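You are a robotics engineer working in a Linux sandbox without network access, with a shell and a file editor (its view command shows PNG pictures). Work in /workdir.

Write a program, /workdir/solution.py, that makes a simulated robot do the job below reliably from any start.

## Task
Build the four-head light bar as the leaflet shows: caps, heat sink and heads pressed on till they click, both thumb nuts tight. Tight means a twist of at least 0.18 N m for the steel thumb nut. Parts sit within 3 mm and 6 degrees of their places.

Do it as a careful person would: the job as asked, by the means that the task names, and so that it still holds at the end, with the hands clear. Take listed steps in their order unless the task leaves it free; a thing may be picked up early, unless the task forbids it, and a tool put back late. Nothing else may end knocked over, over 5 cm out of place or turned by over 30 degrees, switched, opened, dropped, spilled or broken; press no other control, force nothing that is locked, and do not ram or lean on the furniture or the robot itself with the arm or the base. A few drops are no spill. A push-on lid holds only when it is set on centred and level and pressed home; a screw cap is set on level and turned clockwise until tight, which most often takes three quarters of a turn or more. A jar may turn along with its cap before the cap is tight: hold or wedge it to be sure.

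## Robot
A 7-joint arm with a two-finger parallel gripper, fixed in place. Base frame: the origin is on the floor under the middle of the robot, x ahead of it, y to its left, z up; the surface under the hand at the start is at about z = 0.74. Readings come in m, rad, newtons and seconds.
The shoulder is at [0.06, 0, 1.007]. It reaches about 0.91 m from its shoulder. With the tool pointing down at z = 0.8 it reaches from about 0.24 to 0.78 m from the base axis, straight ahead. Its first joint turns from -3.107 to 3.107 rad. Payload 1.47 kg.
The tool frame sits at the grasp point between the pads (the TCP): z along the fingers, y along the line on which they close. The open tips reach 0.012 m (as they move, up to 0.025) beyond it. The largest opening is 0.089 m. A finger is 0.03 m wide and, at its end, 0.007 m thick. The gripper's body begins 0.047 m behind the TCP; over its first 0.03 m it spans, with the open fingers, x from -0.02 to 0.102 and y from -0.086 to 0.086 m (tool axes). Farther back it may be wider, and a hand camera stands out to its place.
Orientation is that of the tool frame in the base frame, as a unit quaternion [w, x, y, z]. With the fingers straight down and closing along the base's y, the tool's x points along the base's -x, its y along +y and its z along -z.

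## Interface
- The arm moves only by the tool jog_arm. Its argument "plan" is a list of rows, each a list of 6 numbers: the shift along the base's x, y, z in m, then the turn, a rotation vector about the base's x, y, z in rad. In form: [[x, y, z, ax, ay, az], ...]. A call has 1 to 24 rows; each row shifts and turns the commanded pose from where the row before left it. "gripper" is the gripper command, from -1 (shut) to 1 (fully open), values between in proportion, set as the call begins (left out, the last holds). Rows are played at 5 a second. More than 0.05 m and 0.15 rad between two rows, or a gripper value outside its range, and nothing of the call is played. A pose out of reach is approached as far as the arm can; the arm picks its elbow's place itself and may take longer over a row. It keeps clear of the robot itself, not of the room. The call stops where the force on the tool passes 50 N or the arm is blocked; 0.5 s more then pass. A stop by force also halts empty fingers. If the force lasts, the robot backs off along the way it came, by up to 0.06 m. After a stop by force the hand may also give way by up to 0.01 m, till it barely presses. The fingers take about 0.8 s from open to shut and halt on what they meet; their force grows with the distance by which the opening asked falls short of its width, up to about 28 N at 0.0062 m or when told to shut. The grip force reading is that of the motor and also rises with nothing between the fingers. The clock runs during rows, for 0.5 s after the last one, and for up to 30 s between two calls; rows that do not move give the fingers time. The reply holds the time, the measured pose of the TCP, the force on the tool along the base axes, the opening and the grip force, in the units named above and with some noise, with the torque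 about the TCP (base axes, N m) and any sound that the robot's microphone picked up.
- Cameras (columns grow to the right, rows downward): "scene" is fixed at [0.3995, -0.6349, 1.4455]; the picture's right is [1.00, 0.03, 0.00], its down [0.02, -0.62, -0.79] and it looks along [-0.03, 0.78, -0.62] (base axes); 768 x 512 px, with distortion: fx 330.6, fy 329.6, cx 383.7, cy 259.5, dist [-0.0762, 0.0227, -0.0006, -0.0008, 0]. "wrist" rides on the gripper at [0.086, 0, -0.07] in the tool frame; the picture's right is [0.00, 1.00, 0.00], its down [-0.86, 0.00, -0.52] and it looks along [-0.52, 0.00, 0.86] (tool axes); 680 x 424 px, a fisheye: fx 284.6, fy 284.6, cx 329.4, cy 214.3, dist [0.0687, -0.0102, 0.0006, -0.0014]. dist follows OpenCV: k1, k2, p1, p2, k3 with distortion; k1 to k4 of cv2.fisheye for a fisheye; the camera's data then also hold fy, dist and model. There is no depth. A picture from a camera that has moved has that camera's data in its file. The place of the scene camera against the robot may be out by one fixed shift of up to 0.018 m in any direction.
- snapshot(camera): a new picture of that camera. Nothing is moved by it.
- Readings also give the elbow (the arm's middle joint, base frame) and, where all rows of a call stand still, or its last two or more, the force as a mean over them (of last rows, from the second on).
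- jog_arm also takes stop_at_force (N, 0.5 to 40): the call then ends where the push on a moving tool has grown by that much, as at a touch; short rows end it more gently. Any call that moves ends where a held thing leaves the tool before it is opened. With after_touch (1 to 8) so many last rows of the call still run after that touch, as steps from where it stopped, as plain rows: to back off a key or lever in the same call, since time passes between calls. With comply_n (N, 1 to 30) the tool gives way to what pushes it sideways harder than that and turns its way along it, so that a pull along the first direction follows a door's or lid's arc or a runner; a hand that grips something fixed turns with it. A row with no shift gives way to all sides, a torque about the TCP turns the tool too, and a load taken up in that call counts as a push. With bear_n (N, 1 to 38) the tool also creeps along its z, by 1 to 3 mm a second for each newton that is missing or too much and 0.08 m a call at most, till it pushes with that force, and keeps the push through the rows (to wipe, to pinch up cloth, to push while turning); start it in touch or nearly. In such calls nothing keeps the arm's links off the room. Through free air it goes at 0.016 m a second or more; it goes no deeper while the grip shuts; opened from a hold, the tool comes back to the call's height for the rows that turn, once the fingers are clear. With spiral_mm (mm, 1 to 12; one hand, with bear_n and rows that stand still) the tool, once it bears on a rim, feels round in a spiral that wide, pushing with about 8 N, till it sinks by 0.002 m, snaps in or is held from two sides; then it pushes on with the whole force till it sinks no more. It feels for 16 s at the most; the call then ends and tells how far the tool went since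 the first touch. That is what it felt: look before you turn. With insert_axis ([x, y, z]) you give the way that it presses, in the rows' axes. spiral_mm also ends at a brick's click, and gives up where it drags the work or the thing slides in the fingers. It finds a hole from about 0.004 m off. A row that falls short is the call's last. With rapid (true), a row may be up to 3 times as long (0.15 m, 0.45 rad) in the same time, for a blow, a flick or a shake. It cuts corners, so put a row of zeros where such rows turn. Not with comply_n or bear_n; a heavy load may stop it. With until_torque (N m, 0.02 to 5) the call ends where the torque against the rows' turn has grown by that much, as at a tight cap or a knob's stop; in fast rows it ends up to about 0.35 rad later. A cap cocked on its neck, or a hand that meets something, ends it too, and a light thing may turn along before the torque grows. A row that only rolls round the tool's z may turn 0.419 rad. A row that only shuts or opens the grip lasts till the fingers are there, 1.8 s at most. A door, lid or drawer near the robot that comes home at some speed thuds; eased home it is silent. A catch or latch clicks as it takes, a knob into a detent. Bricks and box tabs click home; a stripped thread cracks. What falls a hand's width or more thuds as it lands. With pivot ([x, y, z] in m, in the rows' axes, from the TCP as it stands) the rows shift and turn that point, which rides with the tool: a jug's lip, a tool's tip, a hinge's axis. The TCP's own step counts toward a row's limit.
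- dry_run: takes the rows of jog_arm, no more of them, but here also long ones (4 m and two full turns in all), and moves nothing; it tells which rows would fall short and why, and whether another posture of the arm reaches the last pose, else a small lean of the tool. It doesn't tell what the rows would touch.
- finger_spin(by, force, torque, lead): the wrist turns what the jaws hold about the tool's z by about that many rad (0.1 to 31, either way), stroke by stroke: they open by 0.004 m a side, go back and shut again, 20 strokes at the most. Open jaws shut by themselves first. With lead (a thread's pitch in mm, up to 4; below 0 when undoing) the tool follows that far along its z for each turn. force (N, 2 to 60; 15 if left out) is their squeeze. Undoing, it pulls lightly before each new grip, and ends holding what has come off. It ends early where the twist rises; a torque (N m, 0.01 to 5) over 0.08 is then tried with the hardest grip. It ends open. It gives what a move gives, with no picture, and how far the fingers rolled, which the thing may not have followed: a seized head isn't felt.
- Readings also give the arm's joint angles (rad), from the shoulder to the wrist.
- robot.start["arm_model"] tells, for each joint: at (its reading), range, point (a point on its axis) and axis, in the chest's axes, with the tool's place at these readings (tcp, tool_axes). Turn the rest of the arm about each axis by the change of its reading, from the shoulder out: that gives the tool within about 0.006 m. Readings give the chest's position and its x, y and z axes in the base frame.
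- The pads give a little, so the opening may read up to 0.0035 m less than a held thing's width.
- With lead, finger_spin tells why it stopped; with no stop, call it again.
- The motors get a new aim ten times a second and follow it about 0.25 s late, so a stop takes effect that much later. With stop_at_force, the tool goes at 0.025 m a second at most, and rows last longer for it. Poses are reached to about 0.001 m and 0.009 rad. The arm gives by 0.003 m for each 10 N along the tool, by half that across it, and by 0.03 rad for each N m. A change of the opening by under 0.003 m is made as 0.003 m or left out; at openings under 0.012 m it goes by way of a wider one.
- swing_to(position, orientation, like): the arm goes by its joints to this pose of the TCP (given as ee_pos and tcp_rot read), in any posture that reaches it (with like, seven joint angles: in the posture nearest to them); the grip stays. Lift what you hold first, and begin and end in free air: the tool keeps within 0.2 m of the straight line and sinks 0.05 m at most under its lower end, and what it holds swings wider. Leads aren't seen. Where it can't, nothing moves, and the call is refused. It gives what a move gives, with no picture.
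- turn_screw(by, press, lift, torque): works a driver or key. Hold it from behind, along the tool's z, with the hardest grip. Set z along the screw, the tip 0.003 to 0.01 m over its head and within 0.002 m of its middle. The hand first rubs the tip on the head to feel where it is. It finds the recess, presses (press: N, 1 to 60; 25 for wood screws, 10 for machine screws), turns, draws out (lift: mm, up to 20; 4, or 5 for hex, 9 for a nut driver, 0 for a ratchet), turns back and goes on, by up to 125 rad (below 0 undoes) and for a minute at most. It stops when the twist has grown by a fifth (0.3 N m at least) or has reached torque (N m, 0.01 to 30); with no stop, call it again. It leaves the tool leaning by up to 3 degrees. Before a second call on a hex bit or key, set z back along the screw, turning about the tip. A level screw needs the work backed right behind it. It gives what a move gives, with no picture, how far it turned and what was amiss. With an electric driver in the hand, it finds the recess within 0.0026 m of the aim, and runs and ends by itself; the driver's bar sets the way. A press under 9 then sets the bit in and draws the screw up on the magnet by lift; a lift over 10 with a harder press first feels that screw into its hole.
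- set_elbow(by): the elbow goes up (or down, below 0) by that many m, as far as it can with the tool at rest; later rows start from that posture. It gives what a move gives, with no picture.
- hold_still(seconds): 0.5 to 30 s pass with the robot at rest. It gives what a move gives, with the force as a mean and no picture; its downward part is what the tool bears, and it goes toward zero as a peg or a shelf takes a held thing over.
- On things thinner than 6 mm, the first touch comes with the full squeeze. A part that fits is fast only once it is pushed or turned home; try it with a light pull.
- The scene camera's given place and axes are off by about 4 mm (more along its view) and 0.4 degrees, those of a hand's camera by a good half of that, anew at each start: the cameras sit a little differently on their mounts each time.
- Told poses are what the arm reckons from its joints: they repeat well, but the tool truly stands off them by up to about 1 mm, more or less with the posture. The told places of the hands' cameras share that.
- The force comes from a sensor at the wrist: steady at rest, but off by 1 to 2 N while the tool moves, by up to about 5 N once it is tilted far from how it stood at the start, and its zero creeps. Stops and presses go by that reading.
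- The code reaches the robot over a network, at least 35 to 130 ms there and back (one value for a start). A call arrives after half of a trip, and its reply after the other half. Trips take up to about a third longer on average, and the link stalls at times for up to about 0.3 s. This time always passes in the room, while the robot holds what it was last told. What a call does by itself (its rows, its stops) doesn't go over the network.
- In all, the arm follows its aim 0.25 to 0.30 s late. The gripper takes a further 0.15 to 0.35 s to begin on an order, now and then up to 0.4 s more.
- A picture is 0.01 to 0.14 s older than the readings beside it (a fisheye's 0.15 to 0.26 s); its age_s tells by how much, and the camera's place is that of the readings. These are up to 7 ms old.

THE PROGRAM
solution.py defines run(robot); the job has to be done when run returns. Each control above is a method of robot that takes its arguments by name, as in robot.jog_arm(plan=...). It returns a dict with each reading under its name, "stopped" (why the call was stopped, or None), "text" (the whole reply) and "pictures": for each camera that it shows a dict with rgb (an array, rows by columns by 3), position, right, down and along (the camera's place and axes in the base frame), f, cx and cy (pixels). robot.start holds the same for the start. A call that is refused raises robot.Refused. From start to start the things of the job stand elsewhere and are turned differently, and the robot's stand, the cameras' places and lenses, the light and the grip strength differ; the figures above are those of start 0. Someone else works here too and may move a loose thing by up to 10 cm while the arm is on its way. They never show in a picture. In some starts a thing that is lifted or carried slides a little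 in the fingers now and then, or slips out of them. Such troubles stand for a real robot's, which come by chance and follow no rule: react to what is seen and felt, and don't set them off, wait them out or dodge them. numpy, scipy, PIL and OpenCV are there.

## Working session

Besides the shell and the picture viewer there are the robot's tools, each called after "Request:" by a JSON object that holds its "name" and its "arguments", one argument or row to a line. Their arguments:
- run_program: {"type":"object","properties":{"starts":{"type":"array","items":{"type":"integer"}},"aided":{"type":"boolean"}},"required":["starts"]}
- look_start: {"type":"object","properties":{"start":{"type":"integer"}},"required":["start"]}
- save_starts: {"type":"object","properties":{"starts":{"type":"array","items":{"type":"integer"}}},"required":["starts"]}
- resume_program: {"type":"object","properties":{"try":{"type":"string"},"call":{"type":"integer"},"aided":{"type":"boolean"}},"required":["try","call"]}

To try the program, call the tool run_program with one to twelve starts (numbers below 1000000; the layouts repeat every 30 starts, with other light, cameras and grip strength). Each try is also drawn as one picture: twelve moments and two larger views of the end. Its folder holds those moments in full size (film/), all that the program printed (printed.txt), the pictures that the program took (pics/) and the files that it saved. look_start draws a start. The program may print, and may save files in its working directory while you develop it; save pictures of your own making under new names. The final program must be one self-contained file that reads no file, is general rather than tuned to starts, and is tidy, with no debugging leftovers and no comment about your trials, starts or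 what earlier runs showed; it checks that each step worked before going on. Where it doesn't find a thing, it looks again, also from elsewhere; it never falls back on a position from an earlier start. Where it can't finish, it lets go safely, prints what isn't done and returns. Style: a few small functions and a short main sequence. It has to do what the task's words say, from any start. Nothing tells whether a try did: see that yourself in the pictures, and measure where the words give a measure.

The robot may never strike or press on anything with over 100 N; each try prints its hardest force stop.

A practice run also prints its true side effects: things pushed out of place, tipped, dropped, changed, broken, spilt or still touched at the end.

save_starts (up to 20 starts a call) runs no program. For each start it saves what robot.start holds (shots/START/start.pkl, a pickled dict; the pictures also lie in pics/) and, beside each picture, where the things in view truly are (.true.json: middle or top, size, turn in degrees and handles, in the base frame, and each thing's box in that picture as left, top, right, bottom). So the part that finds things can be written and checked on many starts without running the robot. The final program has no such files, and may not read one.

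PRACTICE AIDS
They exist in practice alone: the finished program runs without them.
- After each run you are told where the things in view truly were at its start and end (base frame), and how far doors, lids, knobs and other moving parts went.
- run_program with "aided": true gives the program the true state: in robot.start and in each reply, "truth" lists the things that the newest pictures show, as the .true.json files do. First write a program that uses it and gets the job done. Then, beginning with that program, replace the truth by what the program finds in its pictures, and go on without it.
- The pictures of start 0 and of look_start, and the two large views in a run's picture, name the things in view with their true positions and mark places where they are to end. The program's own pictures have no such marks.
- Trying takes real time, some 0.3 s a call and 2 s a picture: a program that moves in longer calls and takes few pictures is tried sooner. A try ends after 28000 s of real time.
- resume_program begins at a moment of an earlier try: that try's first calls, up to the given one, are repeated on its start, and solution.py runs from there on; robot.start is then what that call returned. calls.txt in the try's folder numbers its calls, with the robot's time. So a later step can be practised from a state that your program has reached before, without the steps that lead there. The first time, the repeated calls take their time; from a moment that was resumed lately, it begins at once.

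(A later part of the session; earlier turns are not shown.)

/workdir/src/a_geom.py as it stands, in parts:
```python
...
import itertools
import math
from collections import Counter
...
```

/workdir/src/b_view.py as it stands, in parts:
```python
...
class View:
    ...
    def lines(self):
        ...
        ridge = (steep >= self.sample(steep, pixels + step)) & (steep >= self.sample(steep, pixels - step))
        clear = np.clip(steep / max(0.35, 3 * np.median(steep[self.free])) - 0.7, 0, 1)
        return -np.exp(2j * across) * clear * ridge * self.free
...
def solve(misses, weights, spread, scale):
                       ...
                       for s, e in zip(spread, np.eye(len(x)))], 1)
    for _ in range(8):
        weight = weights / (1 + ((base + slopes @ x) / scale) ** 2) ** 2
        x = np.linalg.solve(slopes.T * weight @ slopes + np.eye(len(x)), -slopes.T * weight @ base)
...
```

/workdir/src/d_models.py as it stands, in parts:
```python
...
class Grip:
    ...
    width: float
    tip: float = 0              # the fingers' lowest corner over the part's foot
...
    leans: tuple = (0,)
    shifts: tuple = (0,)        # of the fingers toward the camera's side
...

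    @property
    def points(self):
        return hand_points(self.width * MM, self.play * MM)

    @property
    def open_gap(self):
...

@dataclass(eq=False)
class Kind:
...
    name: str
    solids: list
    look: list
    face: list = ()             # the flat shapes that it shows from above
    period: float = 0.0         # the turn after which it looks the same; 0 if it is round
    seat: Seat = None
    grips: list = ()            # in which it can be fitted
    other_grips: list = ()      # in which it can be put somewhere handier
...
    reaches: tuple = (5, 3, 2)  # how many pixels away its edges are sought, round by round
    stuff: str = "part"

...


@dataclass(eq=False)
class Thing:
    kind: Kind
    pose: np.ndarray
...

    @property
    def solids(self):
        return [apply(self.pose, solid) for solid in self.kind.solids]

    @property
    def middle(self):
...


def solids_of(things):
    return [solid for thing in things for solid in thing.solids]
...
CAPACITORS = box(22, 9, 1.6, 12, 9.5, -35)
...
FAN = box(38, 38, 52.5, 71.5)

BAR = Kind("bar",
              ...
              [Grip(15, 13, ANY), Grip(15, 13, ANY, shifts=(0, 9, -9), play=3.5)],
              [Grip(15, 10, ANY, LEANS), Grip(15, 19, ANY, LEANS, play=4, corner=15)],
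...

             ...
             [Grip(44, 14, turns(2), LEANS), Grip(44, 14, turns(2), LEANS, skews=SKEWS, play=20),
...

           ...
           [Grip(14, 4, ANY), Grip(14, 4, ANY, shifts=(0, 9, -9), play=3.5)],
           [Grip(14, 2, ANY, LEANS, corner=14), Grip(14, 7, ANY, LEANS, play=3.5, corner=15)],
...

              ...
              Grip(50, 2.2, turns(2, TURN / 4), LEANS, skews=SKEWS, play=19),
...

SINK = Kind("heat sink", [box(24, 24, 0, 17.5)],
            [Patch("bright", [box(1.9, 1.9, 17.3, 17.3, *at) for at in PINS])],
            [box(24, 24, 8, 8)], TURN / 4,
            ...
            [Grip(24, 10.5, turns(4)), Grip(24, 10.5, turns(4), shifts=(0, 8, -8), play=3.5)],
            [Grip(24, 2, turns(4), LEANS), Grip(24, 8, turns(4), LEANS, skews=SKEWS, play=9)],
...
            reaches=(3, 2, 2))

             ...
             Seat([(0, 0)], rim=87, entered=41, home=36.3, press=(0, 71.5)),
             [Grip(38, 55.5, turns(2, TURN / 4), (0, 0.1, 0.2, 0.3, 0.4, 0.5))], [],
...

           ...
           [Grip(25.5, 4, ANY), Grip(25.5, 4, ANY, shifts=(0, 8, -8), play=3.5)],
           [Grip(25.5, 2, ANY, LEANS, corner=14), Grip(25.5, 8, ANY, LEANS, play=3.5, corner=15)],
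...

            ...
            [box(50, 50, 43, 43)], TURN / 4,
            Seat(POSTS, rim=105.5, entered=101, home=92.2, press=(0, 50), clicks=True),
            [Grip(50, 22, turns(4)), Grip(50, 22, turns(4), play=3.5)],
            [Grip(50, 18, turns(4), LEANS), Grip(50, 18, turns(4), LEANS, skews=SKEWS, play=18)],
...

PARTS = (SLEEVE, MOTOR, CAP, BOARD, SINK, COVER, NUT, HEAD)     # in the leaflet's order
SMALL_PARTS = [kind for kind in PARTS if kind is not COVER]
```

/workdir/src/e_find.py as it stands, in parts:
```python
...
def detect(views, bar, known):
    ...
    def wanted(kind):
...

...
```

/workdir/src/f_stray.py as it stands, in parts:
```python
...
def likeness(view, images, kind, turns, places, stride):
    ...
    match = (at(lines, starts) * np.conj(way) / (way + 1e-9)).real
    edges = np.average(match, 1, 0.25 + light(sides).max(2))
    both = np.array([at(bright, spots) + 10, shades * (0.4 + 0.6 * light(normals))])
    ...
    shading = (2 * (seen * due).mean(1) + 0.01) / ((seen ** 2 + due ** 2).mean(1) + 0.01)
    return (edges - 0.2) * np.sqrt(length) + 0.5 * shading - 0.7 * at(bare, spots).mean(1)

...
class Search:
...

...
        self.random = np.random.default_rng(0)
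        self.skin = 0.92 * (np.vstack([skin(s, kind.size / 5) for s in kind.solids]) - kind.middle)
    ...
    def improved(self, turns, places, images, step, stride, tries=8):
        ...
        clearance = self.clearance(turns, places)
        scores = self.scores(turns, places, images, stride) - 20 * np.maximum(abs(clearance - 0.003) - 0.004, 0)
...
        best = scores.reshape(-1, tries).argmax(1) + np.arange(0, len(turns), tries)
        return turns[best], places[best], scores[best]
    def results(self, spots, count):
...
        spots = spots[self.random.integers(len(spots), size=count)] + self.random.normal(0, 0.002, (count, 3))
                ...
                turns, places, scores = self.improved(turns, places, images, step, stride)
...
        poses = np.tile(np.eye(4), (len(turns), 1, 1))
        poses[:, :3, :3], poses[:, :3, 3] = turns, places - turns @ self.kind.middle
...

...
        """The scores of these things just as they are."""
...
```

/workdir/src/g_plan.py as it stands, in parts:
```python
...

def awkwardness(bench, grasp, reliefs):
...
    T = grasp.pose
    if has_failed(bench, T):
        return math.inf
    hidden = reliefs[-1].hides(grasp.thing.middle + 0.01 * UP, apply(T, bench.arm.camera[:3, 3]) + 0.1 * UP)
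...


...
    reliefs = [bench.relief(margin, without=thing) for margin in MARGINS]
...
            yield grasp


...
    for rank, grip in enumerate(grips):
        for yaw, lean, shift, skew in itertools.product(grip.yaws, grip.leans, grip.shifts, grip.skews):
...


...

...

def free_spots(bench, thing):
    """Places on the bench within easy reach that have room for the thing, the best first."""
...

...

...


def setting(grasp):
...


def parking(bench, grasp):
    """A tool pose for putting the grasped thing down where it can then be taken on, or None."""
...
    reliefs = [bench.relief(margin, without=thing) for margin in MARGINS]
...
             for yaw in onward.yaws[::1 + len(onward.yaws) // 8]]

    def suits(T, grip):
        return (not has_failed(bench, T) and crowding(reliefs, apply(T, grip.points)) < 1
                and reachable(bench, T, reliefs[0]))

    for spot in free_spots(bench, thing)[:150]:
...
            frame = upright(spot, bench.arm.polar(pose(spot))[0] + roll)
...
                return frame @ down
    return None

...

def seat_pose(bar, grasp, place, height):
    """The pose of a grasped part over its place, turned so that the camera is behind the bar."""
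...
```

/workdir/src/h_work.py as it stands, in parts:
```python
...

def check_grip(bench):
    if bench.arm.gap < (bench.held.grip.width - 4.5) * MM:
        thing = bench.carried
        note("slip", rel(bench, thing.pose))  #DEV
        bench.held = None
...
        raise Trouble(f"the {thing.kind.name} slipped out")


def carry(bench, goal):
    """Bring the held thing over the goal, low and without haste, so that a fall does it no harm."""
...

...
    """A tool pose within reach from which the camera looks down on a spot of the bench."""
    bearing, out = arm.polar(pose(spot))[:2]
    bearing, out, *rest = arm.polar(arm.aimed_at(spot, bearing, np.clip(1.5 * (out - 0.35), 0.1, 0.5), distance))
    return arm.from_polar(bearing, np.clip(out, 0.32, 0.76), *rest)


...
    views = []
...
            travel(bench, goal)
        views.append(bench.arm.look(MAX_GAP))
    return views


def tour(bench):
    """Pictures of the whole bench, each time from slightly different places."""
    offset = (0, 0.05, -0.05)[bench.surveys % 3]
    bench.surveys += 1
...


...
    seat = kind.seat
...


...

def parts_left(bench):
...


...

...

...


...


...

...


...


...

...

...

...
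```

```bash
cd /workdir; grep -h "slip\|TROUBLE" runs/017_start*/log.txt | cut -c1-150 | head -70; grep -h "sunk" runs/017_start*/log.txt | wc -l; grep -h "spiral" runs/017_start*/log.txt | cut -c1-150 | head -40
```

```text
#270 451s/714 slip [91.46, -114.23, 39.0, -0.62, 0.0]
#270 451s/714 TROUBLE the cap slipped out
#531 1190s/2547 slip [66.87, -56.55, 128.1, 0.07, 0.0]
#531 1190s/2547 TROUBLE the head slipped out
#586 1257s/2674 slip [52.55, 85.42, 114.71, 1.44, 0.01]
#586 1257s/2674 TROUBLE the head slipped out
#664 1368s/2927 slip [243.87, 164.43, 21.7, 0.56, 0.0]
#664 1368s/2927 TROUBLE the head slipped out
#742 1492s/3114 slip [322.37, -84.9, 30.33, 0.2, 0.01]
#742 1492s/3114 TROUBLE the head slipped out
#179 336s/569 TROUBLE the fingers didn't get hold of the motor
#238 442s/716 slip [404.23, -40.56, 22.1, -0.44, 0.0]
#238 442s/716 TROUBLE the motor slipped out
#499 1061s/2325 TROUBLE the thumb nut is no longer where it was
#592 1362s/3078 slip [63.53, 138.6, 84.7, 0.19, 0.01]
#592 1362s/3078 TROUBLE the head slipped out
#217 396s/647 TROUBLE the cap is no longer where it was
#348 618s/1109 TROUBLE something is in the hand's way
#439 1048s/2415 TROUBLE the head isn't home
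#534 1161s/2737 TROUBLE the head isn't home
#608 1238s/2890 TROUBLE something is in the hand's way
#712 1373s/3156 TROUBLE the head isn't home
#70 114s/247 TROUBLE the sleeve is no longer where it was
#575 1293s/2944 TROUBLE something is in the way where a part was to be put down
#577 1296s/2950 TROUBLE something is in the way where a part was to be put down
#579 1301s/2956 TROUBLE something is in the way where a part was to be put down
#581 1307s/2963 TROUBLE something is in the way where a part was to be put down
#140 237s/414 slip [-260.84, 56.83, 109.2, 1.79, 0.0]
#140 237s/414 TROUBLE the motor slipped out
#249 402s/655 TROUBLE no motor is to be seen
#310 473s/792 TROUBLE no motor is to be seen
#370 560s/971 TROUBLE no motor is to be seen
#430 646s/1176 TROUBLE no motor is to be seen
#558 1288s/2794 TROUBLE no head is to be seen
#619 1356s/2912 TROUBLE no head is to be seen
#679 1420s/3021 TROUBLE no head is to be seen
#739 1483s/3120 TROUBLE no head is to be seen
#71 118s/267 TROUBLE the sleeve is no longer where it was
213
#144 245s/418 spiral [0.63, 0.34, 40.4, 1.57, 0.01]
#511 1151s/2475 spiral [0.55, -0.6, 97.29, 1.58, 0.01]
#646 1336s/2869 spiral [0.82, 0.14, 96.72, 1.57, 0.03]
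#803 1578s/3256 spiral [0.42, -0.68, 98.0, -0.0, 0.01]
#449 1066s/2334 spiral [0.17, 0.12, 96.65, 1.57, 0.04]
#474 1115s/2479 spiral [0.26, 0.02, 97.41, 0.0, 0.02]
#498 1171s/2638 spiral [0.22, 1.18, 96.64, -3.14, 0.04]
#539 1253s/2842 spiral [0.61, 0.16, 97.2, 1.57, 0.01]
#123 215s/368 spiral [0.21, -0.61, 39.61, 0.0, 0.01]
#163 305s/511 spiral [0.53, -0.35, 40.0, 1.6, 0.01]
#299 550s/961 spiral [0.38, -1.67, 40.5, -1.56, 0.01]
#343 629s/1223 spiral [0.5, -0.37, 70.8, -1.05, 0.01]
#367 669s/1345 spiral [0.22, -1.24, 71.0, 0.0, 0.0]
#391 714s/1481 spiral [0.05, -2.49, 71.1, 2.36, 0.01]
#413 758s/1587 spiral [0.08, -0.99, 48.04, 0.0, 0.0]
#436 801s/1683 spiral [1.28, -0.91, 52.71, 1.58, 0.02]
#481 878s/1834 spiral [0.53, 0.19, 96.5, -0.79, 0.01]
#573 1326s/3019 spiral [0.36, -0.34, 98.3, -0.0, 0.01]
#650 1440s/3226 spiral [0.56, -0.54, 97.01, -0.01, 0.02]
#676 1494s/3342 spiral [0.56, -0.58, 97.4, 0.0, 0.02]
#703 1548s/3446 spiral [0.46, -1.61, 97.8, 1.57, 0.01]
#534 1264s/2806 spiral [-0.51, 0.24, 97.0, 1.57, 0.01]
#58 100s/231 spiral [-0.05, -0.12, 39.51, -0.52, 0.02]
#124 211s/381 spiral [-0.15, -0.52, 39.4, 1.05, 0.02]
#146 247s/427 spiral [-0.13, -0.16, 40.3, 1.56, 0.0]
#316 545s/1000 spiral [0.1, -1.31, 45.18, 0.01, 0.02]
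#523 1139s/2636 spiral [1.29, -17.76, 120.41, 1.57, 0.02]
#528 1148s/2702 spiral [0.64, -49.04, 90.44, 1.58, 0.11]
#701 1352s/3077 spiral [2.85, -18.23, 122.4, 1.57, 0.01]
#706 1361s/3126 spiral [2.96, -48.39, 91.41, 1.56, 0.12]
#246 415s/652 spiral [-0.71, -0.76, 71.2, -0.26, 0.0]
#401 829s/1742 spiral [-0.35, 2.0, 95.5, 2.36, 0.0]
#448 1073s/2423 spiral [-0.28, -0.11, 96.91, 1.56, 0.02]
#188 311s/539 spiral [-0.02, -2.94, 39.49, -1.31, 0.02]
#211 362s/627 spiral [-0.38, -1.7, 40.0, 1.58, 0.01]
#251 429s/716 spiral [-0.18, -0.8, 40.6, 1.57, 0.0]
#341 577s/1056 spiral [-0.57, -1.16, 71.1, -2.09, 0.01]
#383 665s/1319 spiral [-0.76, 1.01, 47.54, 0.04, 0.0]
#406 707s/1449 spiral [0.57, -1.34, 52.91, 0.0, 0.03]
#481 977s/2132 spiral [-0.23, -1.41, 95.9, -0.79, 0.0]
```

```bash
cd /workdir; cp -r src tmp/src_v3; python - <<'E'
import re
def sub(path, pairs):
    s=open(path).read()
    for a,b in pairs:
        assert s.count(a)==1,(path,a,s.count(a))
        s=s.replace(a,b)
    open(path,'w').write(s)
def cut(path,a,b,new):
    s=open(path).read(); i=s.index(a); j=s.index(b,i) if b else len(s)
    open(path,'w').write(s[:i]+new+s[j:])

sub('src/a_geom.py',[("import itertools\n","import heapq\nimport itertools\n")])
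sub('src/b_view.py',[("max(FLOOR, ","max(0.35, ")])

# ---- models
cut('src/d_models.py','@dataclass(eq=False)\nclass Kind','def solids_of','''@dataclass(eq=False)
class Kind:
    """A sort of thing."""
    name: str
    solids: list
    look: list
    face: list = ()             # the flat shapes that it shows from above
    period: float = 0.0         # the turn after which it looks the same; 0 if it is round
    seat: Seat = None
    grips: list = ()            # in which it can be fitted
    other_grips: list = ()      # in which it can be put somewhere handier
    shape: list = ()            # its solids in more detail, each with how light it is
    core: np.ndarray = None     # the solid by which it can be held however it lies, if not its first
    reaches: tuple = (5, 3, 2)  # how many pixels away its edges are sought, round by round
    stuff: str = "part"

    def __post_init__(self):
        corners = np.vstack(self.solids)
        self.middle = (corners.min(0) + corners.max(0)) / 2
        self.size = norm(np.ptp(corners, axis=0))
        self.core = self.solids[0] if self.core is None else self.core


@dataclass(eq=False)
class Thing:
    kind: Kind
    pose: np.ndarray
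    astray: bool = False        # it isn't known to stand upright on the bench

    @property
    def solids(self):
        return [apply(self.pose, solid) for solid in self.kind.solids]

    @property
    def middle(self):
        return apply(self.pose, self.kind.middle)


''')
cut('src/d_models.py','def tipped(',None,'')
s=open('src/d_models.py').read().rstrip('\n')+'''

PARTS = (SLEEVE, MOTOR, CAP, BOARD, SINK, COVER, NUT, HEAD)     # in the leaflet's order
SMALL_PARTS = [kind for kind in PARTS if kind is not COVER]


'''
open('src/d_models.py','w').write(s)
sub('src/d_models.py',[
("Grip(15, 19, ANY, LEANS, play=4, corner=15)])","Grip(15, 19, ANY, LEANS, play=4, corner=15)],\n              [(cylinder(14.9, 0, 27.4), 1), (cylinder(4, -0.1, 27.5), 0.4)])"),
("Grip(13, 29.5, ANY, LEANS, play=5, corner=15)])","""Grip(13, 29.5, ANY, LEANS, play=5, corner=15)],
             [(box(42, 42, 0, 27.5), 1), (prism(FLANGE, 27.5, 30), 1), (cylinder(13, 30, 34.6), 1),
              (cylinder(25, 29, 30.1), 0.6), *[(cylinder(4.2, 27.4, 30.1, x), 0.3) for x in (-37, 37)]])"""),
("Grip(14, 7, ANY, LEANS, play=3.5, corner=15)])","""Grip(14, 7, ANY, LEANS, play=3.5, corner=15)],
           [(np.vstack([cylinder(13.8, 0, 11.6), cylinder(9.5, 13.5, 13.5)]), 1),
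            (cylinder(4.5, -0.1, 5), 0.3)])"""),
("Grip(79.5, 2.8, turns(2), LEANS, play=4.5)])","""Grip(79.5, 2.8, turns(2), LEANS, play=4.5)],
             [(box(50, 87.6, 0, 1.6), 0.35), (box(30, 30, 1.6, 8), 0.5), (RED_BLOCK, 0.6),
              *[(connector, 1) for connector in CONNECTORS]],
             core=box(50, 56, 0, 12.3))"""),
("skews=SKEWS, play=9)], reaches=(3, 2, 2))","""skews=SKEWS, play=9)],
            [(box(24, 24, 0, 3), 0.8), *[(box(2, 2, 3, 17.3, *at), 1) for at in PINS]],
            reaches=(3, 2, 2))"""),
("""[box(1.9, 1.9, 17.3, 17.3, 5.5 * i, 5.5 * j)
                              for i in range(-2, 3) for j in range(-2, 3)])]""","[box(1.9, 1.9, 17.3, 17.3, *at) for at in PINS])]"),
("FAN = box(38, 38, 52.5, 71.5)\n","PINS = [(5.5 * i, 5.5 * j) for i in range(-2, 3) for j in range(-2, 3)]\nFAN = box(38, 38, 52.5, 71.5)\n"),
("(0, 0.1, 0.2, 0.3, 0.4, 0.5))])","""(0, 0.1, 0.2, 0.3, 0.4, 0.5))], [],
             [(box(470, 111, 0, 52.5), 1), (FAN, 1),
              *[(cylinder(22.5, 50, 52.6, *at), 0.3) for at in POSTS]])"""),
("Grip(25.5, 8, ANY, LEANS, play=3.5, corner=15)])","""Grip(25.5, 8, ANY, LEANS, play=3.5, corner=15)],
           [(cylinder(26, 3.7, 14.7), 1), (cylinder(15, 0, 3.7), 1), (cylinder(6.1, -0.1, 14.8), 0.2)])"""),
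("press=(38, 50)","press=(0, 50)"),
("skews=SKEWS, play=18)])","""skews=SKEWS, play=18)],
            [(box(49.8, 49.8, 0, 43.5), 0.3), (cylinder(46, 43.5, 47.5), 0.3),
             (cylinder(39.4, 45, 47.6), 1), (box(16, 16, -0.1, 5), 0.2)])"""),
("    tip: float                  # the fingers'","    tip: float = 0              # the fingers'"),
("    yaws: tuple\n","    yaws: tuple = (0,)\n"),
])

sub('src/e_find.py',[
("""        count = len(kind.part.seat.places) if kind.part.seat else 1
        return sum(thing.kind.part is kind.part for thing in known + found) < count""",
"""        count = len(kind.seat.places) if kind.seat else 1
        return sum(thing.kind is kind for thing in known + found) < count""")])

sub('src/f_stray.py',[
("WEAK + light","0.25 + light"),
("(edges - BASE) * length ** POW + SHADE * shading - BARE * at","(edges - 0.2) * np.sqrt(length) + 0.5 * shading - 0.7 * at"),
("""    def __init__(self, views, kind, relief):
        self.views, self.kind, self.relief = views, kind, relief
""","""    def __init__(self, views, kind, bar, known):
        self.views, self.kind, self.relief = views, kind, Relief(bar, solids_of(known))
        self.twins = [thing.middle for thing in known if thing.kind is kind]
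"""),
("""- 0.004, 0)
        best =""","""- 0.004, 0)
        for twin in self.twins:
            scores -= np.linalg.norm(places - twin, axis=1) < 0.35 * self.kind.size
        best ="""),
("""        poses = np.tile(np.eye(4), (len(turns), 1, 1))
        poses[:, :3, :3], poses[:, :3, 3] = turns, places - turns @ self.kind.middle
        return [(scores[i], poses[i]) for i in np.argsort(-scores)]
""","""        if self.kind is SLEEVE:     # its two ends are alike
            turns[turns[:, 2, 2] < 0] *= (1, -1, -1)
        poses = np.tile(np.eye(4), (len(turns), 1, 1))
        poses[:, :3, :3], poses[:, :3, 3] = turns, places - turns @ self.kind.middle
        return [(scores[i], Thing(self.kind, poses[i], astray=True)) for i in np.argsort(-scores)]

    def ratings(self, things):
        \"\"\"The scores of these things just as they are.\"\"\"
        images = [clues(view, self.kind, 1) for view in self.views]
        return self.scores(np.array([thing.pose[:3, :3] for thing in things]),
                           np.array([thing.middle for thing in things]), images)


"""),
('''"""Poses in which the pictures may show the part near these spots, with their scores, the best first."""''',
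 '''"""The ways in which the pictures may show the part near these spots, with scores, the best first."""'''),
])

# ---- planning
sub('src/g_plan.py',[
("TURNED_LEAN = 1.15      # of the tool, when it sets a tipped part up again\n",""),
('''
    @property
    def turns_up(self):
        return bool(self.thing.kind.upright) and self.grip in self.thing.kind.grips
''',''),
("    lost_at: np.ndarray = None      # where a part was last, if it has got away\n",""),
])
cut('src/g_plan.py','def awkwardness','def free_spots','''def awkwardness(bench, grasp, reliefs):
    """A cost that grows with the tool's roll and with what is in its way or its sight."""
    T = grasp.pose
    if has_failed(bench, T):
        return math.inf
    hidden = reliefs[-1].hides(grasp.thing.middle + 0.01 * UP, apply(T, bench.arm.camera[:3, 3]) + 0.1 * UP)
    return crowding(reliefs, apply(T, grasp.grip.points)) + hidden + 0.1 * abs(bench.arm.polar(T)[5])


def best_first(bench, thing, options):
    """Those of these grasps that the arm can do, the best first."""
    reliefs = [bench.relief(margin, without=thing) for margin in MARGINS]
    queue = sorted((grasp.cost + abs(grasp.lean) + grasp.lean ** 2 + abs(grasp.skew), index, False, grasp)
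                   for index, grasp in enumerate(options))
    while queue and queue[0][0] < math.inf:
        cost, index, weighed, grasp = heapq.heappop(queue)
        if not weighed:
            heapq.heappush(queue, (cost + awkwardness(bench, grasp, reliefs), index, True, grasp))
        elif reachable(bench, grasp.pose, reliefs[1]):
            grasp.cost = cost
            yield grasp


def grasps(thing, grips):
    """The ways to take a thing in these grips, of which the earlier are the better."""
    for rank, grip in enumerate(grips):
        for yaw, lean, shift, skew in itertools.product(grip.yaws, grip.leans, grip.shifts, grip.skews):
            yield Grasp(thing, grip, grip.pose(yaw, lean, shift), lean, skew, rank)


def crossings(thing):
    """Tool poses in a stray's frame, near to fingers down, that close across its core.

    Each is at a point by which the core can be held, and comes with the width there and a cost."""
    core, up = thing.kind.core, thing.pose[2, :3]
    half = np.ptp(core, axis=0) / 2
    flats = half * (bool(thing.kind.period), bool(thing.kind.period), 1)
    sides = [(math.cos(yaw), math.sin(yaw), 0) for yaw in (turns(4) if thing.kind.period else ANY)]
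    for across, raised in itertools.product(np.array([*sides, UP, -UP]), (0, 0.6)):
        if abs(across @ up) < 0.55:
            level = np.cross(up, across) / norm(np.cross(up, across))
            T = pose(core.mean(0) + raised * flats * (up - (up @ across) * across))
            T[:3, :3] = np.c_[level, across, np.cross(level, across)]
            yield T, 2 * norm(half * across), 2 * abs(across @ up) + raised


def stray_grasps(thing):
    """The ways to take a part that lies anyhow, with the cost of how it can then be set down."""
    points = np.vstack([skin(solid) for solid in thing.kind.solids]) if thing.kind.period else thing.kind.core
    for (T, width, cost), lean, along, depth in itertools.product(
            crossings(thing), LEANS[::-1][2:], (0, 6, -6, 12, -12), (8, 3)):
        tool = T @ pose(turn=(0, lean, 0)) @ pose((along * MM, 0, depth * MM - tip_depth(width)))
        x, y, z = apply(inverse(tool), points).T
        in_the_way = (abs(x) < 0.017) & (abs(y) > width / 2 + 0.0012) & (z < tip_depth(width) + 0.002)
        if not in_the_way.any() and z.min() > -0.04:
            grasp = Grasp(thing, Grip(width / MM), tool, lean)
            total = cost + 0.02 * abs(along) + 1 / depth + resting(grasp)[0]
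            for play in (8, 4):
                yield Grasp(thing, Grip(width / MM, play=play), tool, lean, cost=total + 5 / play)


def fitting_grasp(bench, things):
    """The best grasp in which one of these things can be fitted straight away, or None."""
    options = [next(best_first(bench, thing, grasps(thing, thing.kind.grips)), None)
               for thing in things if thing.pose[2, 2] > 0.8]
    return min(filter(None, options), key=lambda grasp: grasp.cost, default=None)


''')
cut('src/g_plan.py','def setting','def seat_pose','''def resting(grasp):
    """How badly the grasped thing comes down at best, with the tool's lean and height for that.

    It should stand upright, or else lie on a face, and fall no further than it must."""
    kind, leans = grasp.thing.kind, np.arange(-9, 27) / 20
    ups = np.c_[np.sin(leans), 0 * leans, -np.cos(leans)]
    part = (ups @ apply(inverse(grasp.tool), np.vstack(kind.solids)).T).min(1)
    hand = (ups @ np.vstack(fingers(FINGER, grasp.grip.width * MM) + PALM).T).min(1) - MM
    tilts = np.arccos(np.clip(ups @ grasp.tool[2, :3], -1, 1))
    topples_at = math.atan2(*np.ptp(kind.core, axis=0)[::2])
    costs = (3 * np.round(tilts / (TURN / 4)) + 4 * (wrap(tilts, TURN / 4) / topples_at) ** 2
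             + np.maximum(0, part - hand) / 0.005 + 0.5 * abs(leans - grasp.lean))
    best = costs.argmin()
    return costs[best], leans[best], -min(part[best], hand[best])


def setting(grasp):
    """The tool's pose, with the camera toward x, that brings the grasped thing down at the origin."""
    _, lean, height = resting(grasp)
    T = pointing_down(height * UP, 0, lean)
    return shifted(T, apply(T @ inverse(grasp.tool), grasp.thing.kind.middle) * (-1, -1, 0))


def parking(bench, grasp):
    """A tool pose for putting the grasped thing down where it can then be taken on, or None."""
    thing, down, onward = grasp.thing, setting(grasp), grasp.thing.kind.grips[0]
    reliefs = [bench.relief(margin, without=thing) for margin in MARGINS]
    again = [down @ inverse(grasp.tool) @ onward.pose(yaw, onward.leans[0], onward.shifts[0])
             for yaw in onward.yaws[::1 + len(onward.yaws) // 8]]

    def suits(T, grip):
        return (not has_failed(bench, T) and crowding(reliefs, apply(T, grip.points)) < 1
                and reachable(bench, T, reliefs[0]))

    for spot in free_spots(bench, thing)[:150]:
        for roll in (0, 0.5, -0.5, 1, -1, 1.6, -1.6, 2.3, -2.3):
            frame = upright(spot, bench.arm.polar(pose(spot))[0] + roll)
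            if suits(frame @ down, grasp.grip) and (thing.astray or any(suits(frame @ T, onward) for T in again)):
                return frame @ down
    return None


def parking_grasp(bench, things):
    """A grasp in which one of these things, or else one that is in their way, can be moved; or None."""
    def distance(other):
        return min((apart(other.middle, thing.middle) for thing in things), default=math.inf)

    near = [t for t in bench.loose if t.kind in SMALL_PARTS and t not in things and distance(t) < 0.1]
    for thing in things + sorted(near, key=distance):
        options = stray_grasps(thing) if thing.astray else grasps(thing, thing.kind.other_grips)
        for grasp in itertools.islice(best_first(bench, thing, options), 6):
            if parking(bench, grasp) is not None:
                return grasp
    return None


''')

# ---- work
cut('src/h_work.py','def check_grip','def carry','''def check_grip(bench):
    if bench.arm.gap < (bench.held.grip.width - 4.5) * MM:
        thing = bench.carried
        note("slip", rel(bench, thing.pose))  #DEV
        bench.held = None
        bench.loose.append(Thing(thing.kind, thing.pose, astray=True))
        raise Trouble(f"the {thing.kind.name} slipped out")


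''')
cut('src/h_work.py','def viewpoint','# ---------------------------------------------------------------- handling','''def viewpoint(arm, spot, distance):
    """A tool pose within reach from which the camera looks down on a spot of the bench."""
    bearing, out = arm.polar(pose(spot))[:2]
    bearing, out, *rest = arm.polar(arm.aimed_at(spot, bearing, np.clip(1.5 * (out - 0.35), 0.1, 0.5), distance))
    return arm.from_polar(bearing, np.clip(out, 0.32, 0.76), *rest)


def pictures_of(bench, spots, distance):
    views = []
    for spot in spots:
        goal = viewpoint(bench.arm, spot, distance)
        if bench.arm.posture(above_all(bench, goal)) is not None:
            travel(bench, goal)
        views.append(bench.arm.look(MAX_GAP))
    return views


def tour(bench):
    """Pictures of the whole bench, each time from slightly different places."""
    offset = (0, 0.05, -0.05)[bench.surveys % 3]
    bench.surveys += 1
    spots = [(way * (x + offset), y, 0) for y, way in ((-0.13, 1), (0.17, -1)) for x in np.linspace(-0.46, 0.46, 5)]
    return pictures_of(bench, apply(bench.bar, spots), 0.33)


def seated(bench, kind):
    """Parts of this kind as they would be if they had fallen into their free places."""
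    seat = kind.seat
    return [Thing(kind, bench.bar @ upright(MM * np.array([*place, height]), seat.yaw), astray=True)
            for place in bench.free_places(kind) for height in np.linspace(seat.home, seat.entered, 5)]


def suspects(bench, kind, views):
    """Spots at which a lost part may be, by these pictures and closer ones of the bar."""
    spots = [(way * x, y, 0.05) for y, way in ((-0.04, 1), (0.08, -1)) for x in (-0.2, -0.07, 0.07, 0.2)]
    views = views + pictures_of(bench, apply(bench.bar, spots), 0.22)
    chart = Chart(bench.bar, AREA, 0.004)
    spots = np.array([chart.place(*cell)[:3, 3] for cell in np.argwhere(chart.filled(views, "part", 0.007) > 0.5)])
    explained = Relief(bench.bar, solids_of(t for t in bench.loose if t.kind is not STRIP), 0.008)
    spots = [spot for spot in spots[explained.gaps(spots + MM * UP) > 0] if bench.inland(spot) > -0.01]
    results = Search(views, kind, bench.bar, bench.things).results(np.array(spots), 100000)
    distinct = []
    for things, count in (([thing for _, thing in results], 4), (seated(bench, kind), 8)):
        for thing in things:
            if len(distinct) < count and all(apart(thing.middle, other) > 0.02 for other in distinct):
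                distinct.append(thing.middle)
    note("suspects", kind.name, [(round(float(s), 2), np.round(rel(bench, pose(t.middle))[:3]).tolist()) for s, t in results if any(apart(t.middle, d) < 1e-6 for d in distinct)])  #DEV
    yield from distinct


def examine(bench, kind, spot):
    """The ways in which close pictures may show a part at this spot, each with its score."""
    views = pictures_of(bench, spot + bench.bar[:3, :3].dot([(0.07, -0.05, -0.05), (0, 0.06, -0.06), (0, 0, 0)]).T, 0.2)
    search = Search(views, kind, bench.bar, bench.things)
    score, stray = search.results(spot + skin(box(32, 32, 0, 0), 0.002), 20000)[0]
    options = [(score, stray)]
    fallen_in = [thing for thing in seated(bench, kind) if apart(thing.middle, spot) < 0.04]
    if fallen_in:
        options += zip(0.4 + np.logaddexp(0, 20 * (search.ratings(fallen_in) - 0.3)) / 20, fallen_in)
    if score < 0.45 or stray.pose[2, 2] > 0.95:
        options += [(max(score, 0.7) + 0.05, thing) for _, thing in guesses(views, kind, bench.bar, bench.things)
                    if apart(thing.middle, spot) < 0.03]
    note("examine", kind.name, np.round(rel(bench, pose(spot))[:3]), [(round(float(s), 2), np.round(rel(bench, pose(t.middle))[:3]).tolist(), round(math.degrees(math.acos(min(1, t.pose[2, 2])))), t.astray) for s, t in options[:1] + sorted(options[1:], key=lambda o: -o[0])[:1]], truth_near(bench, kind, spot))  #DEV
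    return options


def failures_at(bench, thing):
    return sum(apart(T[:, 3], thing.middle) < 0.025 for T in bench.failed)


def find(bench, kind, spots):
    """Look closely at these spots till the part shows clearly, and note how it lies. Tells if it did."""
    best, found = 0.25, None
    for spot in spots:
        for score, thing in examine(bench, kind, spot):
            if score - 0.15 * failures_at(bench, thing) > best:
                best, found = score - 0.15 * failures_at(bench, thing), thing
        if best > 0.55:
            break
    if found:
        bench.loose.append(found)
    return bool(found)


def parts_left(bench):
    return [kind for kind in PARTS for _ in bench.free_places(kind)]


def missing(bench):
    return list((Counter(parts_left(bench)) - Counter(thing.kind for thing in bench.loose)).elements())


def take_stock(bench, views):
    """Find all loose things anew: look again if one is missing, and closer at what has moved."""
    def unchanged(thing):
        return not failures_at(bench, thing) and any(
            old.kind is thing.kind and not old.astray and apart(old.middle, thing.middle) < 0.008 for old in before)

    before = bench.loose
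    scenery = [thing for thing in before if not thing.kind.seat]
    bench.loose = detect(views, bench.bar, bench.fitted + scenery) + scenery
    if len(bench.loose) < len(parts_left(bench)) + 2:
        note("short", stock(bench))  #DEV
        views = views + tour(bench)
        bench.loose = detect(views, bench.bar, bench.fitted + scenery) + scenery
    bench.outline = bench_outline(views, bench.bar)
    for thing in [thing for thing in bench.loose if before and thing.kind in SMALL_PARTS and not unchanged(thing)]:
        bench.loose.remove(thing)
        find(bench, thing.kind, itertools.chain([thing.middle], suspects(bench, thing.kind, views)))
    for kind in missing(bench):
        last_seen = [old.middle for old in before if old.astray and old.kind is kind]
        find(bench, kind, itertools.chain(last_seen, suspects(bench, kind, views)))
    note("stock", stock(bench))  #DEV


''')
cut('src/h_work.py','def take(bench','    arm.set_gap(0)','''def sight(thing, view):
    """Correct an upright thing's pose by a picture from over it."""
    seen, share = refit(thing, [view], thing.kind.reaches)
    note("hover", (seen.middle - thing.middle) / MM, wrap(yaw_of(seen.pose) - yaw_of(thing.pose)), share)  #DEV
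    if share < 0.35:
        raise Trouble(f"the {thing.kind.name} is no longer where it was")
    thing.pose = seen.pose


def check_between_fingers(thing, view):
    seen, share = refit(thing, [view], (4, 2, 2))
    note("close", (seen.middle - thing.middle) / MM, wrap(yaw_of(seen.pose) - yaw_of(thing.pose)), share)  #DEV
    if share < 0.12 or share > 0.45 and apart(seen.middle, thing.middle) > 0.003:
        raise Trouble(f"the {thing.kind.name} is no longer where it was")


def take(bench, grasp):
    """Look at a thing from over it, go down and close the fingers on it."""
    arm, thing, grip = bench.arm, grasp.thing, grasp.grip
    note("take", thing.kind.name + "*" * thing.astray, rel(bench, thing.pose), "w", grip.width, "play", grip.play, "lean", grasp.lean, "skew", grasp.skew, "cost", grasp.cost, "rest", np.array(resting(grasp)))  #DEV
    travel(bench, grasp.pose)
    if not thing.astray:
        sight(thing, arm.look(MAX_GAP))
    bench.failed.append(grasp.pose)
    arm.line_to(above_all(bench, grasp.pose), gap=min(grip.open_gap, MAX_GAP))
    arm.jog([STILL])
    if not approach(arm, grasp.pose):
        note("way", (arm.tcp - grasp.pose[:3, 3]) / MM); arm.look()  #DEV
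        raise Trouble("something is in the hand's way")
    if not thing.astray:
        check_between_fingers(thing, arm.look())
    if thing.astray: arm.look()  #DEV
''')
sub('src/h_work.py',[
("""    view, look = bench.arm.look(), bench.held.thing.kind.look
""","""    view, kind = bench.arm.look(), bench.held.thing.kind
"""),
("fit([view], look, shifted","fit([view], kind.look, shifted"),
("np.arange(0, 0.019, 0.003)]","np.arange(0, 2 * kind.middle[2] - bench.held.grip.tip * MM, 0.003)]"),
])
cut('src/h_work.py','def put_down','# ---------------------------------------------------------------- fitting','''def put_down(bench):
    """Set the held thing down on a free part of the bench, or else where it came from."""
    arm, grasp, kind = bench.arm, bench.held, bench.held.thing.kind
    goal = parking(bench, grasp)
    goal = grasp.pose if goal is None else goal
    note("park", rel(bench, goal @ inverse(grasp.tool)), arm.polar(goal))  #DEV
    carry(bench, goal)
    approach(arm, shifted(goal, 0.008 * UP))
    arm.sink(arm.tcp[2] - goal[2, 3] + 0.006, 4)
    check_grip(bench)
    note("parked at", rel(bench, bench.carried.pose))  #DEV
    if grasp.thing.astray: arm.look()  #DEV
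    off, spot = arm.tcp - goal[:3, 3], let_go(bench).middle
    if not grasp.thing.astray and (norm(off) < 0.006 or kind is COVER):
        bench.loose.append(Thing(kind, shifted(goal, off * (1, 1, 0)) @ inverse(grasp.tool)))
    elif not find(bench, kind, [spot]):
        raise Trouble(f"the {kind.name} didn't stay where it was put")


def fetch(bench, kind):
    """Take a part of this kind so that it can be fitted, after moving strays and what hinders."""
    for _ in range(8):
        things = [thing for thing in bench.loose if thing.kind is kind]
        if not things:
            raise Trouble(f"no {kind.name} is to be seen")
        grasp = parking_grasp(bench, [t for t in bench.loose if t.astray and t.kind in SMALL_PARTS])
        if not grasp:
            grasp = fitting_grasp(bench, things)
            if grasp:
                return take(bench, grasp)
            grasp = parking_grasp(bench, [thing for thing in things if not thing.astray])
        if not grasp:
            break
        take(bench, grasp)
        put_down(bench)
    bench.failed.clear()
    raise Trouble(f"the hand can't get at the {kind.name}")


''')
sub('src/h_work.py',[
("""        if foot() > seat.entered or grasp.slide and arm.clicks == clicks:
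            arm.jog([STILL] * 3, bear_n=6, spiral_mm=4)
            note("spiral", rel(bench, bench.carried.pose, place))  #DEV
        if foot() > seat.entered:
            follow_slide(bench)
        if arm.clicks > clicks:
            return
""","""        if foot() < seat.rim + 10 and (foot() > seat.entered or grasp.slide and arm.clicks == clicks):
            arm.jog([STILL] * 3, bear_n=6, spiral_mm=4)
            note("spiral", rel(bench, bench.carried.pose, place))  #DEV
        if arm.clicks > clicks:
            return
        if apart(arm.tcp, over(0)[:, 3]) > 0.008:
            break
        if foot() > seat.entered:
            follow_slide(bench)
"""),
("""    proud = press_on(arm, thing, 32 if seat.clicks and arm.clicks == clicks else 4)
    note("proud", kind.name, proud / MM, "clicks", arm.clicks - clicks)  #DEV
    if abs(proud) > 0.0025 or not tight or seat.clicks and arm.clicks == clicks:
        bench.lost_at = thing.middle
        raise Trouble(f"the {kind.name} isn't home")
""","""    proud = press_on(arm, thing, 32 if seat.clicks else 4) if arm.clicks == clicks else 0.0
    note("proud", kind.name, proud / MM, "clicks", arm.clicks - clicks)  #DEV
    if not (arm.clicks > clicks if seat.clicks else tight and abs(proud) < 0.0025):
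        bench.loose.append(Thing(kind, thing.pose, astray=True))
        raise Trouble(f"the {kind.name} isn't home")
"""),
("""    if bench.lost_at is not None:
        look_round(bench, bench.lost_at)  #DEV
        bench.lost_at = None
""",""),
("range(4):\n        try:","range(8):\n        try:"),
('''def parts_left(bench):
    return [kind for kind in PARTS for _ in bench.free_places(kind)]


def prepare''','def prepare'),
])

# ---- dev tools
s=open('tmp/dev.py').read()
i=s.index('def kname'); j=s.index('def _fmt')
s=s[:i]+'''def kname(k): return k.name
KINDS = {kname(k): k for k in (*PARTS, BAR, STRIP, LEAFLET)}
def truth_of(bench, kind, spot):
    key = {'heat sink': 'sink', 'thumb nut': 'nut'}.get(kind.name, kind.name)
    c = [x for x in (DEV['shots'][-1]['truth'] if DEV['shots'] else None) or [] if x['name'].endswith(key) and not any(t.kind is kind and not t.astray and apart(t.middle, x['centre']) < 0.008 for t in bench.things)]
    return min(c, key=lambda x: apart(x['centre'], spot), default=None)
def truth_near(bench, kind, spot):
    x = truth_of(bench, kind, spot)
    return f"TRUE {np.round(apply(inverse(bench.bar), x['centre']) / MM).tolist()} {x['tilt']}" if x else ''
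'''+s[j:]
s=s.replace("{kname(t.kind)} {np.round","{kname(t.kind)}{'*' * t.astray} {np.round")
s=s.replace("outline=bench.outline,\n","outline=bench.outline, astray=[t.astray for t in bench.loose],\n")
s=s.replace("[Thing(KINDS[n], T) for n, T in st['loose']], outline","[Thing(KINDS[n], T, a) for (n, T), a in zip(st['loose'], st.get('astray', [False] * 99))], outline")
open('tmp/dev.py','w').write(s)
s=open('tmp/lib.py').read()
s=s.replace('''k.name + (f"~{TIPPED.index(k)}" if k.upright else '')''','k.name').replace('*TIPPED,','')
s=s.replace("v.loose=[Thing(KINDS[n],T) for n,T in st['loose'] if n in KINDS]","v.loose=[Thing(KINDS[n],T,a) for (n,T),a in zip(st['loose'],st.get('astray',[False]*99)) if n in KINDS]")
open('tmp/lib.py','w').write(s)
E
bash tmp/build.sh dev && python -c "import solution; print('ok')"; python -m pyflakes solution.py 2>&1 | head
```

```text
ok
python3.13: No module named pyflakes
```

```bash
cd /workdir; python - <<'E'
def sub(path, pairs):
    s=open(path).read()
    for a,b in pairs:
        assert s.count(a)==1,(path,a,s.count(a))
        s=s.replace(a,b)
    open(path,'w').write(s)
sub('src/g_plan.py',[("LEANS[::-1][2:]","LEANS")])
sub('src/h_work.py',[("""        options += zip(0.4 + np.logaddexp(0, 20 * (search.ratings(fallen_in) - 0.3)) / 20, fallen_in)
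""","""        ratings = search.ratings(fallen_in)
        options.append((max(0.4, ratings.max() + 0.1), fallen_in[ratings.argmax()]))
"""),
("""    views = pictures_of(bench, spot + bench.bar[:3, :3].dot([(0.07, -0.05, -0.05), (0, 0.06, -0.06), (0, 0, 0)]).T, 0.2)
""","""    around = apply(upright(spot, yaw_of(bench.bar)), [(0.07, 0, 0), (-0.05, 0.06, 0), (-0.05, -0.06, 0)])
    views = pictures_of(bench, around, 0.2)
""")])
E
cat > tmp/s14.py <<'E'
exec(open('/workdir/tmp/lib.py').read()); exec(open('/workdir/tmp/drops.py').read())
import time, types
from multiprocessing import Pool
def truth_near(*a): return ''
def rel(bench, T, place=(0, 0)):
    R = inverse(bench.bar) @ T
    return np.r_[R[:3, 3] / MM - (*place, 0), yaw_of(R), lean_of(R)]
def one(d):
    global pictures_of
    vs=between(d['run'],d['first'],d['last']); v=vs[0]; k=KINDS[d['kind']]
    start=pickle.load(open(f"/workdir/runs/{d['run']}/start.pkl",'rb'))
    arm=Arm(types.SimpleNamespace(start=start))
    bench=Bench(arm,v.fitted,v.loose,outline=v.s['state']['outline'])
    P=apply(v.bar,d['at']*MM)
    pictures_of=lambda *a: vs
    t=time.time()
    opts=examine(bench,k,P+(0.005,-0.004,0)); sc,th=max(opts,key=lambda o:o[0]); t1=time.time()
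    tilt=math.degrees(math.acos(min(1,th.pose[2,2]))); err=norm(th.middle-P)/MM
    line=f"{d['run'][-3:]} {d['kind']:9} {str(d['at'].astype(int).tolist()):17} t{d['tilt']:4.0f}/{tilt:4.0f} e{err:4.1f} {' '.join(f'{s:.2f}' for s,_ in opts):15} {'*' if th.astray else ' '} {t1-t:2.0f}s"
    if th.astray:
        bench.loose.append(th)
        g=parking_grasp(bench,[th])
        if g is None: line+=' NO GRASP'
        elif g.thing is not th: line+=' NEIGHBOUR'
        else:
            c,L,h=resting(g); goal=parking(bench,g); end=goal@inverse(g.tool)
            low=apply(end,np.vstack(k.solids))[:,2].min()-bench.bar[2,3]
            line+=f" w{g.grip.width:.0f} p{g.grip.play} lean{g.lean:5.2f} side{math.degrees(math.asin(g.pose[2,1])):4.0f} roll{arm.polar(g.pose)[5]:4.1f} c{g.cost:4.1f} -> L{L:5.2f} tilt{math.degrees(math.acos(min(1,end[2,2]))):4.0f} drop{low/MM:4.1f} roll{arm.polar(goal)[5]:4.1f}"
        line+=f" {time.time()-t1:.0f}s"
    return line
D=sorted([d for d in drops() if len(sys.argv)<2 or d['kind'] in sys.argv[1].split(',')],key=lambda d:d['kind'])
with Pool(2) as p:
    for l in p.imap(one,D): print(l,flush=True)
E
export OMP_NUM_THREADS=1 OPENBLAS_NUM_THREADS=1; timeout 560 python tmp/s14.py "cap,heat sink,motor"
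```

```text
123 cap       [476, -40, 7]     t  88/  88 e 1.4 1.04            * 11s w14 p4 lean 0.00 side -10 roll-0.0 c 3.2 -> L 1.30 tilt  14 drop 0.0 roll 1.0 3s
124 cap       [135, -18, 46]    t   0/   6 e 1.6 0.40            * 11s w14 p8 lean 0.00 side  -0 roll 2.3 c 1.9 -> L 0.05 tilt   3 drop 0.0 roll-0.0 10s
124 cap       [97, -19, 46]     t   0/   4 e 1.6 0.93 0.40       *  9s w14 p8 lean 0.00 side  -1 roll 1.2 c 2.0 -> L 0.00 tilt   4 drop 0.0 roll-0.0 12s
124 cap       [434, 2, 6]       t  88/  88 e 1.3 0.96            *  9s w14 p8 lean 0.00 side   4 roll 0.1 c 2.3 -> L 1.30 tilt  14 drop 0.0 roll 0.5 3s
126 cap       [534, -89, 7]     t   0/   0 e 0.6 0.96 1.01         10s
127 cap       [102, -27, 46]    t   0/   9 e 0.7 0.69 0.40       * 10s w14 p8 lean 0.00 side  -1 roll 1.2 c 3.2 -> L 0.10 tilt   4 drop 0.0 roll-0.0 17s
127 cap       [123, -34, 46]    t   0/   4 e 0.2 0.89 0.40       *  8s w14 p8 lean 0.00 side   4 roll-0.7 c 2.3 -> L 0.00 tilt   1 drop 0.0 roll-0.0 9s
127 cap       [-136, -23, 46]   t   0/   0 e46.8 0.13 0.40       *  6s w14 p8 lean 0.00 side   0 roll-0.1 c 2.0 -> L 0.00 tilt   0 drop-0.0 roll-0.0 6s
127 cap       [-412, 80, 6]     t  87/  86 e 1.2 0.98            *  6s w14 p8 lean 0.00 side  -6 roll-0.1 c 4.2 -> L 0.00 tilt  86 drop-0.0 roll-0.0 2s
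129 cap       [566, -21, 7]     t  88/  86 e 0.8 1.04            *  6s w14 p8 lean 0.00 side   6 roll 2.6 c 2.6 -> L 1.30 tilt  12 drop 0.0 roll 1.6 2s
130 cap       [69, 85, 7]       t   0/   0 e 2.0 0.93 0.98          6s
130 cap       [-102, -14, 76]   t   0/   6 e 1.3 0.86 0.40       *  6s w14 p8 lean-0.30 side   4 roll-0.5 c 2.8 -> L-0.30 tilt   3 drop-0.0 roll-0.0 12s
130 cap       [305, -54, 8]     t 146/ 149 e 1.3 0.97            *  6s w14 p8 lean 0.00 side   2 roll-0.9 c 4.9 -> L 1.00 tilt  92 drop-0.0 roll 0.5 3s
132 cap       [501, -109, 6]    t  88/  88 e 1.5 0.97            *  6s w14 p8 lean 0.00 side   4 roll 0.2 c 4.1 -> L 0.00 tilt  88 drop-0.0 roll-0.0 2s
133 cap       [173, -62, 6]     t  88/  61 e32.1 -0.10           *  9s w14 p8 lean 0.45 side  -5 roll 0.0 c 3.6 -> L-0.45 tilt   9 drop 0.0 roll-0.0 5s
133 cap       [172, 29, 46]     t  88/  98 e 1.6 0.61            *  9s NO GRASP 20s
133 cap       [156, 71, 6]      t   0/   0 e 1.6 0.94 0.99          9s
133 cap       [258, -117, 6]    t 180/ 176 e 0.9 1.09            * 10s w14 p8 lean 0.00 side   0 roll-2.4 c 5.3 -> L 1.30 tilt 101 drop 0.0 roll 1.6 7s
123 heat sink [519, -112, 9]    t 180/ 174 e 2.4 0.72            * 17s w24 p8 lean 0.00 side  -5 roll 0.0 c 5.1 -> L 1.30 tilt 102 drop 0.0 roll 1.0 2s
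124 heat sink [-63, 46, 48]     t 180/ 178 e 1.3 0.76            * 19s w24 p8 lean 0.00 side  -1 roll-0.6 c 5.3 -> L 1.30 tilt 106 drop-0.0 roll-1.0 2s
125 heat sink [431, -5, 11]     t  90/  90 e 2.3 0.65            * 11s w18 p8 lean 0.00 side  -0 roll-1.6 c 3.9 -> L 0.00 tilt  90 drop-0.0 roll-0.0 2s
126 heat sink [368, -86, 9]     t 180/ 177 e 0.3 0.73            * 10s w24 p8 lean 0.00 side   3 roll-1.6 c 5.3 -> L 1.30 tilt 105 drop-0.0 roll 0.5 1s
127 heat sink [23, 1, 66]       t  89/  95 e 6.5 0.47 0.40       * 10s w24 p8 lean 0.00 side  11 roll-1.4 c 3.9 -> L 1.30 tilt  21 drop 3.8 roll-1.0 1s
128 heat sink [499, -57, 12]    t  90/  91 e 1.5 0.62            *  9s w24 p8 lean 0.00 side  -3 roll 0.0 c 2.0 -> L 1.30 tilt  16 drop 0.1 roll 1.0 1s
129 heat sink [315, 130, 9]     t   0/   0 e 0.4 0.29 0.75         10s
130 heat sink [28, -15, 52]     t  16/   0 e33.7 0.27 0.40       *  9s w24 p8 lean 0.00 side   0 roll 1.2 c 0.9 -> L 0.00 tilt   0 drop 0.2 roll-0.0 1s
131 heat sink [386, 42, 9]      t   0/   0 e 1.1 0.27 0.75          9s
132 heat sink [586, -83, 11]    t  90/  91 e 2.7 0.67            *  6s w24 p8 lean-0.30 side  -1 roll-3.0 c 2.7 -> L 1.25 tilt   2 drop-0.0 roll 1.0 1s
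133 heat sink [-27, 8, 53]      t  57/ 118 e 3.2 0.50 0.40       *  7s w24 p8 lean-0.15 side   0 roll-1.2 c 3.9 -> L 1.30 tilt  35 drop-0.0 roll-0.5 1s
134 heat sink [-508, -23, 8]    t 180/ 178 e 1.4 0.74            *  7s w24 p8 lean 0.15 side  -1 roll-0.0 c 5.6 -> L 1.30 tilt 113 drop-0.0 roll-0.5 1s
123 motor     [-117, 20, 62]    t  90/  90 e 0.5 0.50 0.40       *  9s w42 p8 lean 0.00 side  -3 roll-1.5 c 3.1 -> L 1.15 tilt  24 drop 0.2 roll-0.0 0s
124 motor     [-526, -50, 16]   t   0/   0 e 2.1 0.81 0.86          9s
125 motor     [506, -103, 16]   t 180/ 177 e 1.5 0.72            *  7s w42 p8 lean-0.15 side   0 roll-0.0 c 4.8 -> L 1.30 tilt 100 drop-0.0 roll 0.5 1s
126 motor     [-16, -119, 18]   t 175/ 176 e 2.5 0.59            *  6s w42 p8 lean 0.00 side  -4 roll 1.0 c 4.9 -> L 1.30 tilt 106 drop-0.0 roll 1.0 1s
127 motor     [-528, 35, 16]    t   0/   0 e 1.4 0.85 0.90          7s
128 motor     [-515, 97, 22]    t  90/  90 e 1.1 0.55            *  6s w42 p8 lean 0.70 side  -3 roll-0.9 c 5.5 -> L 0.70 tilt  90 drop-0.0 roll-0.0 3s
129 motor     [-63, -87, 25]    t  24/  22 e 1.0 0.90            *  7s NEIGHBOUR 4s
130 motor     [536, 24, 17]     t   0/   0 e 1.2 0.85 0.90         10s
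131 motor     [447, -94, 17]    t 180/ 177 e 1.1 0.69            *  9s w42 p8 lean-0.15 side  -1 roll-0.0 c 4.8 -> L 1.30 tilt 100 drop-0.0 roll 0.5 1s
132 motor     [83, 12, 61]      t  90/  90 e 2.9 0.47 0.40       *  9s NO GRASP 1s
```

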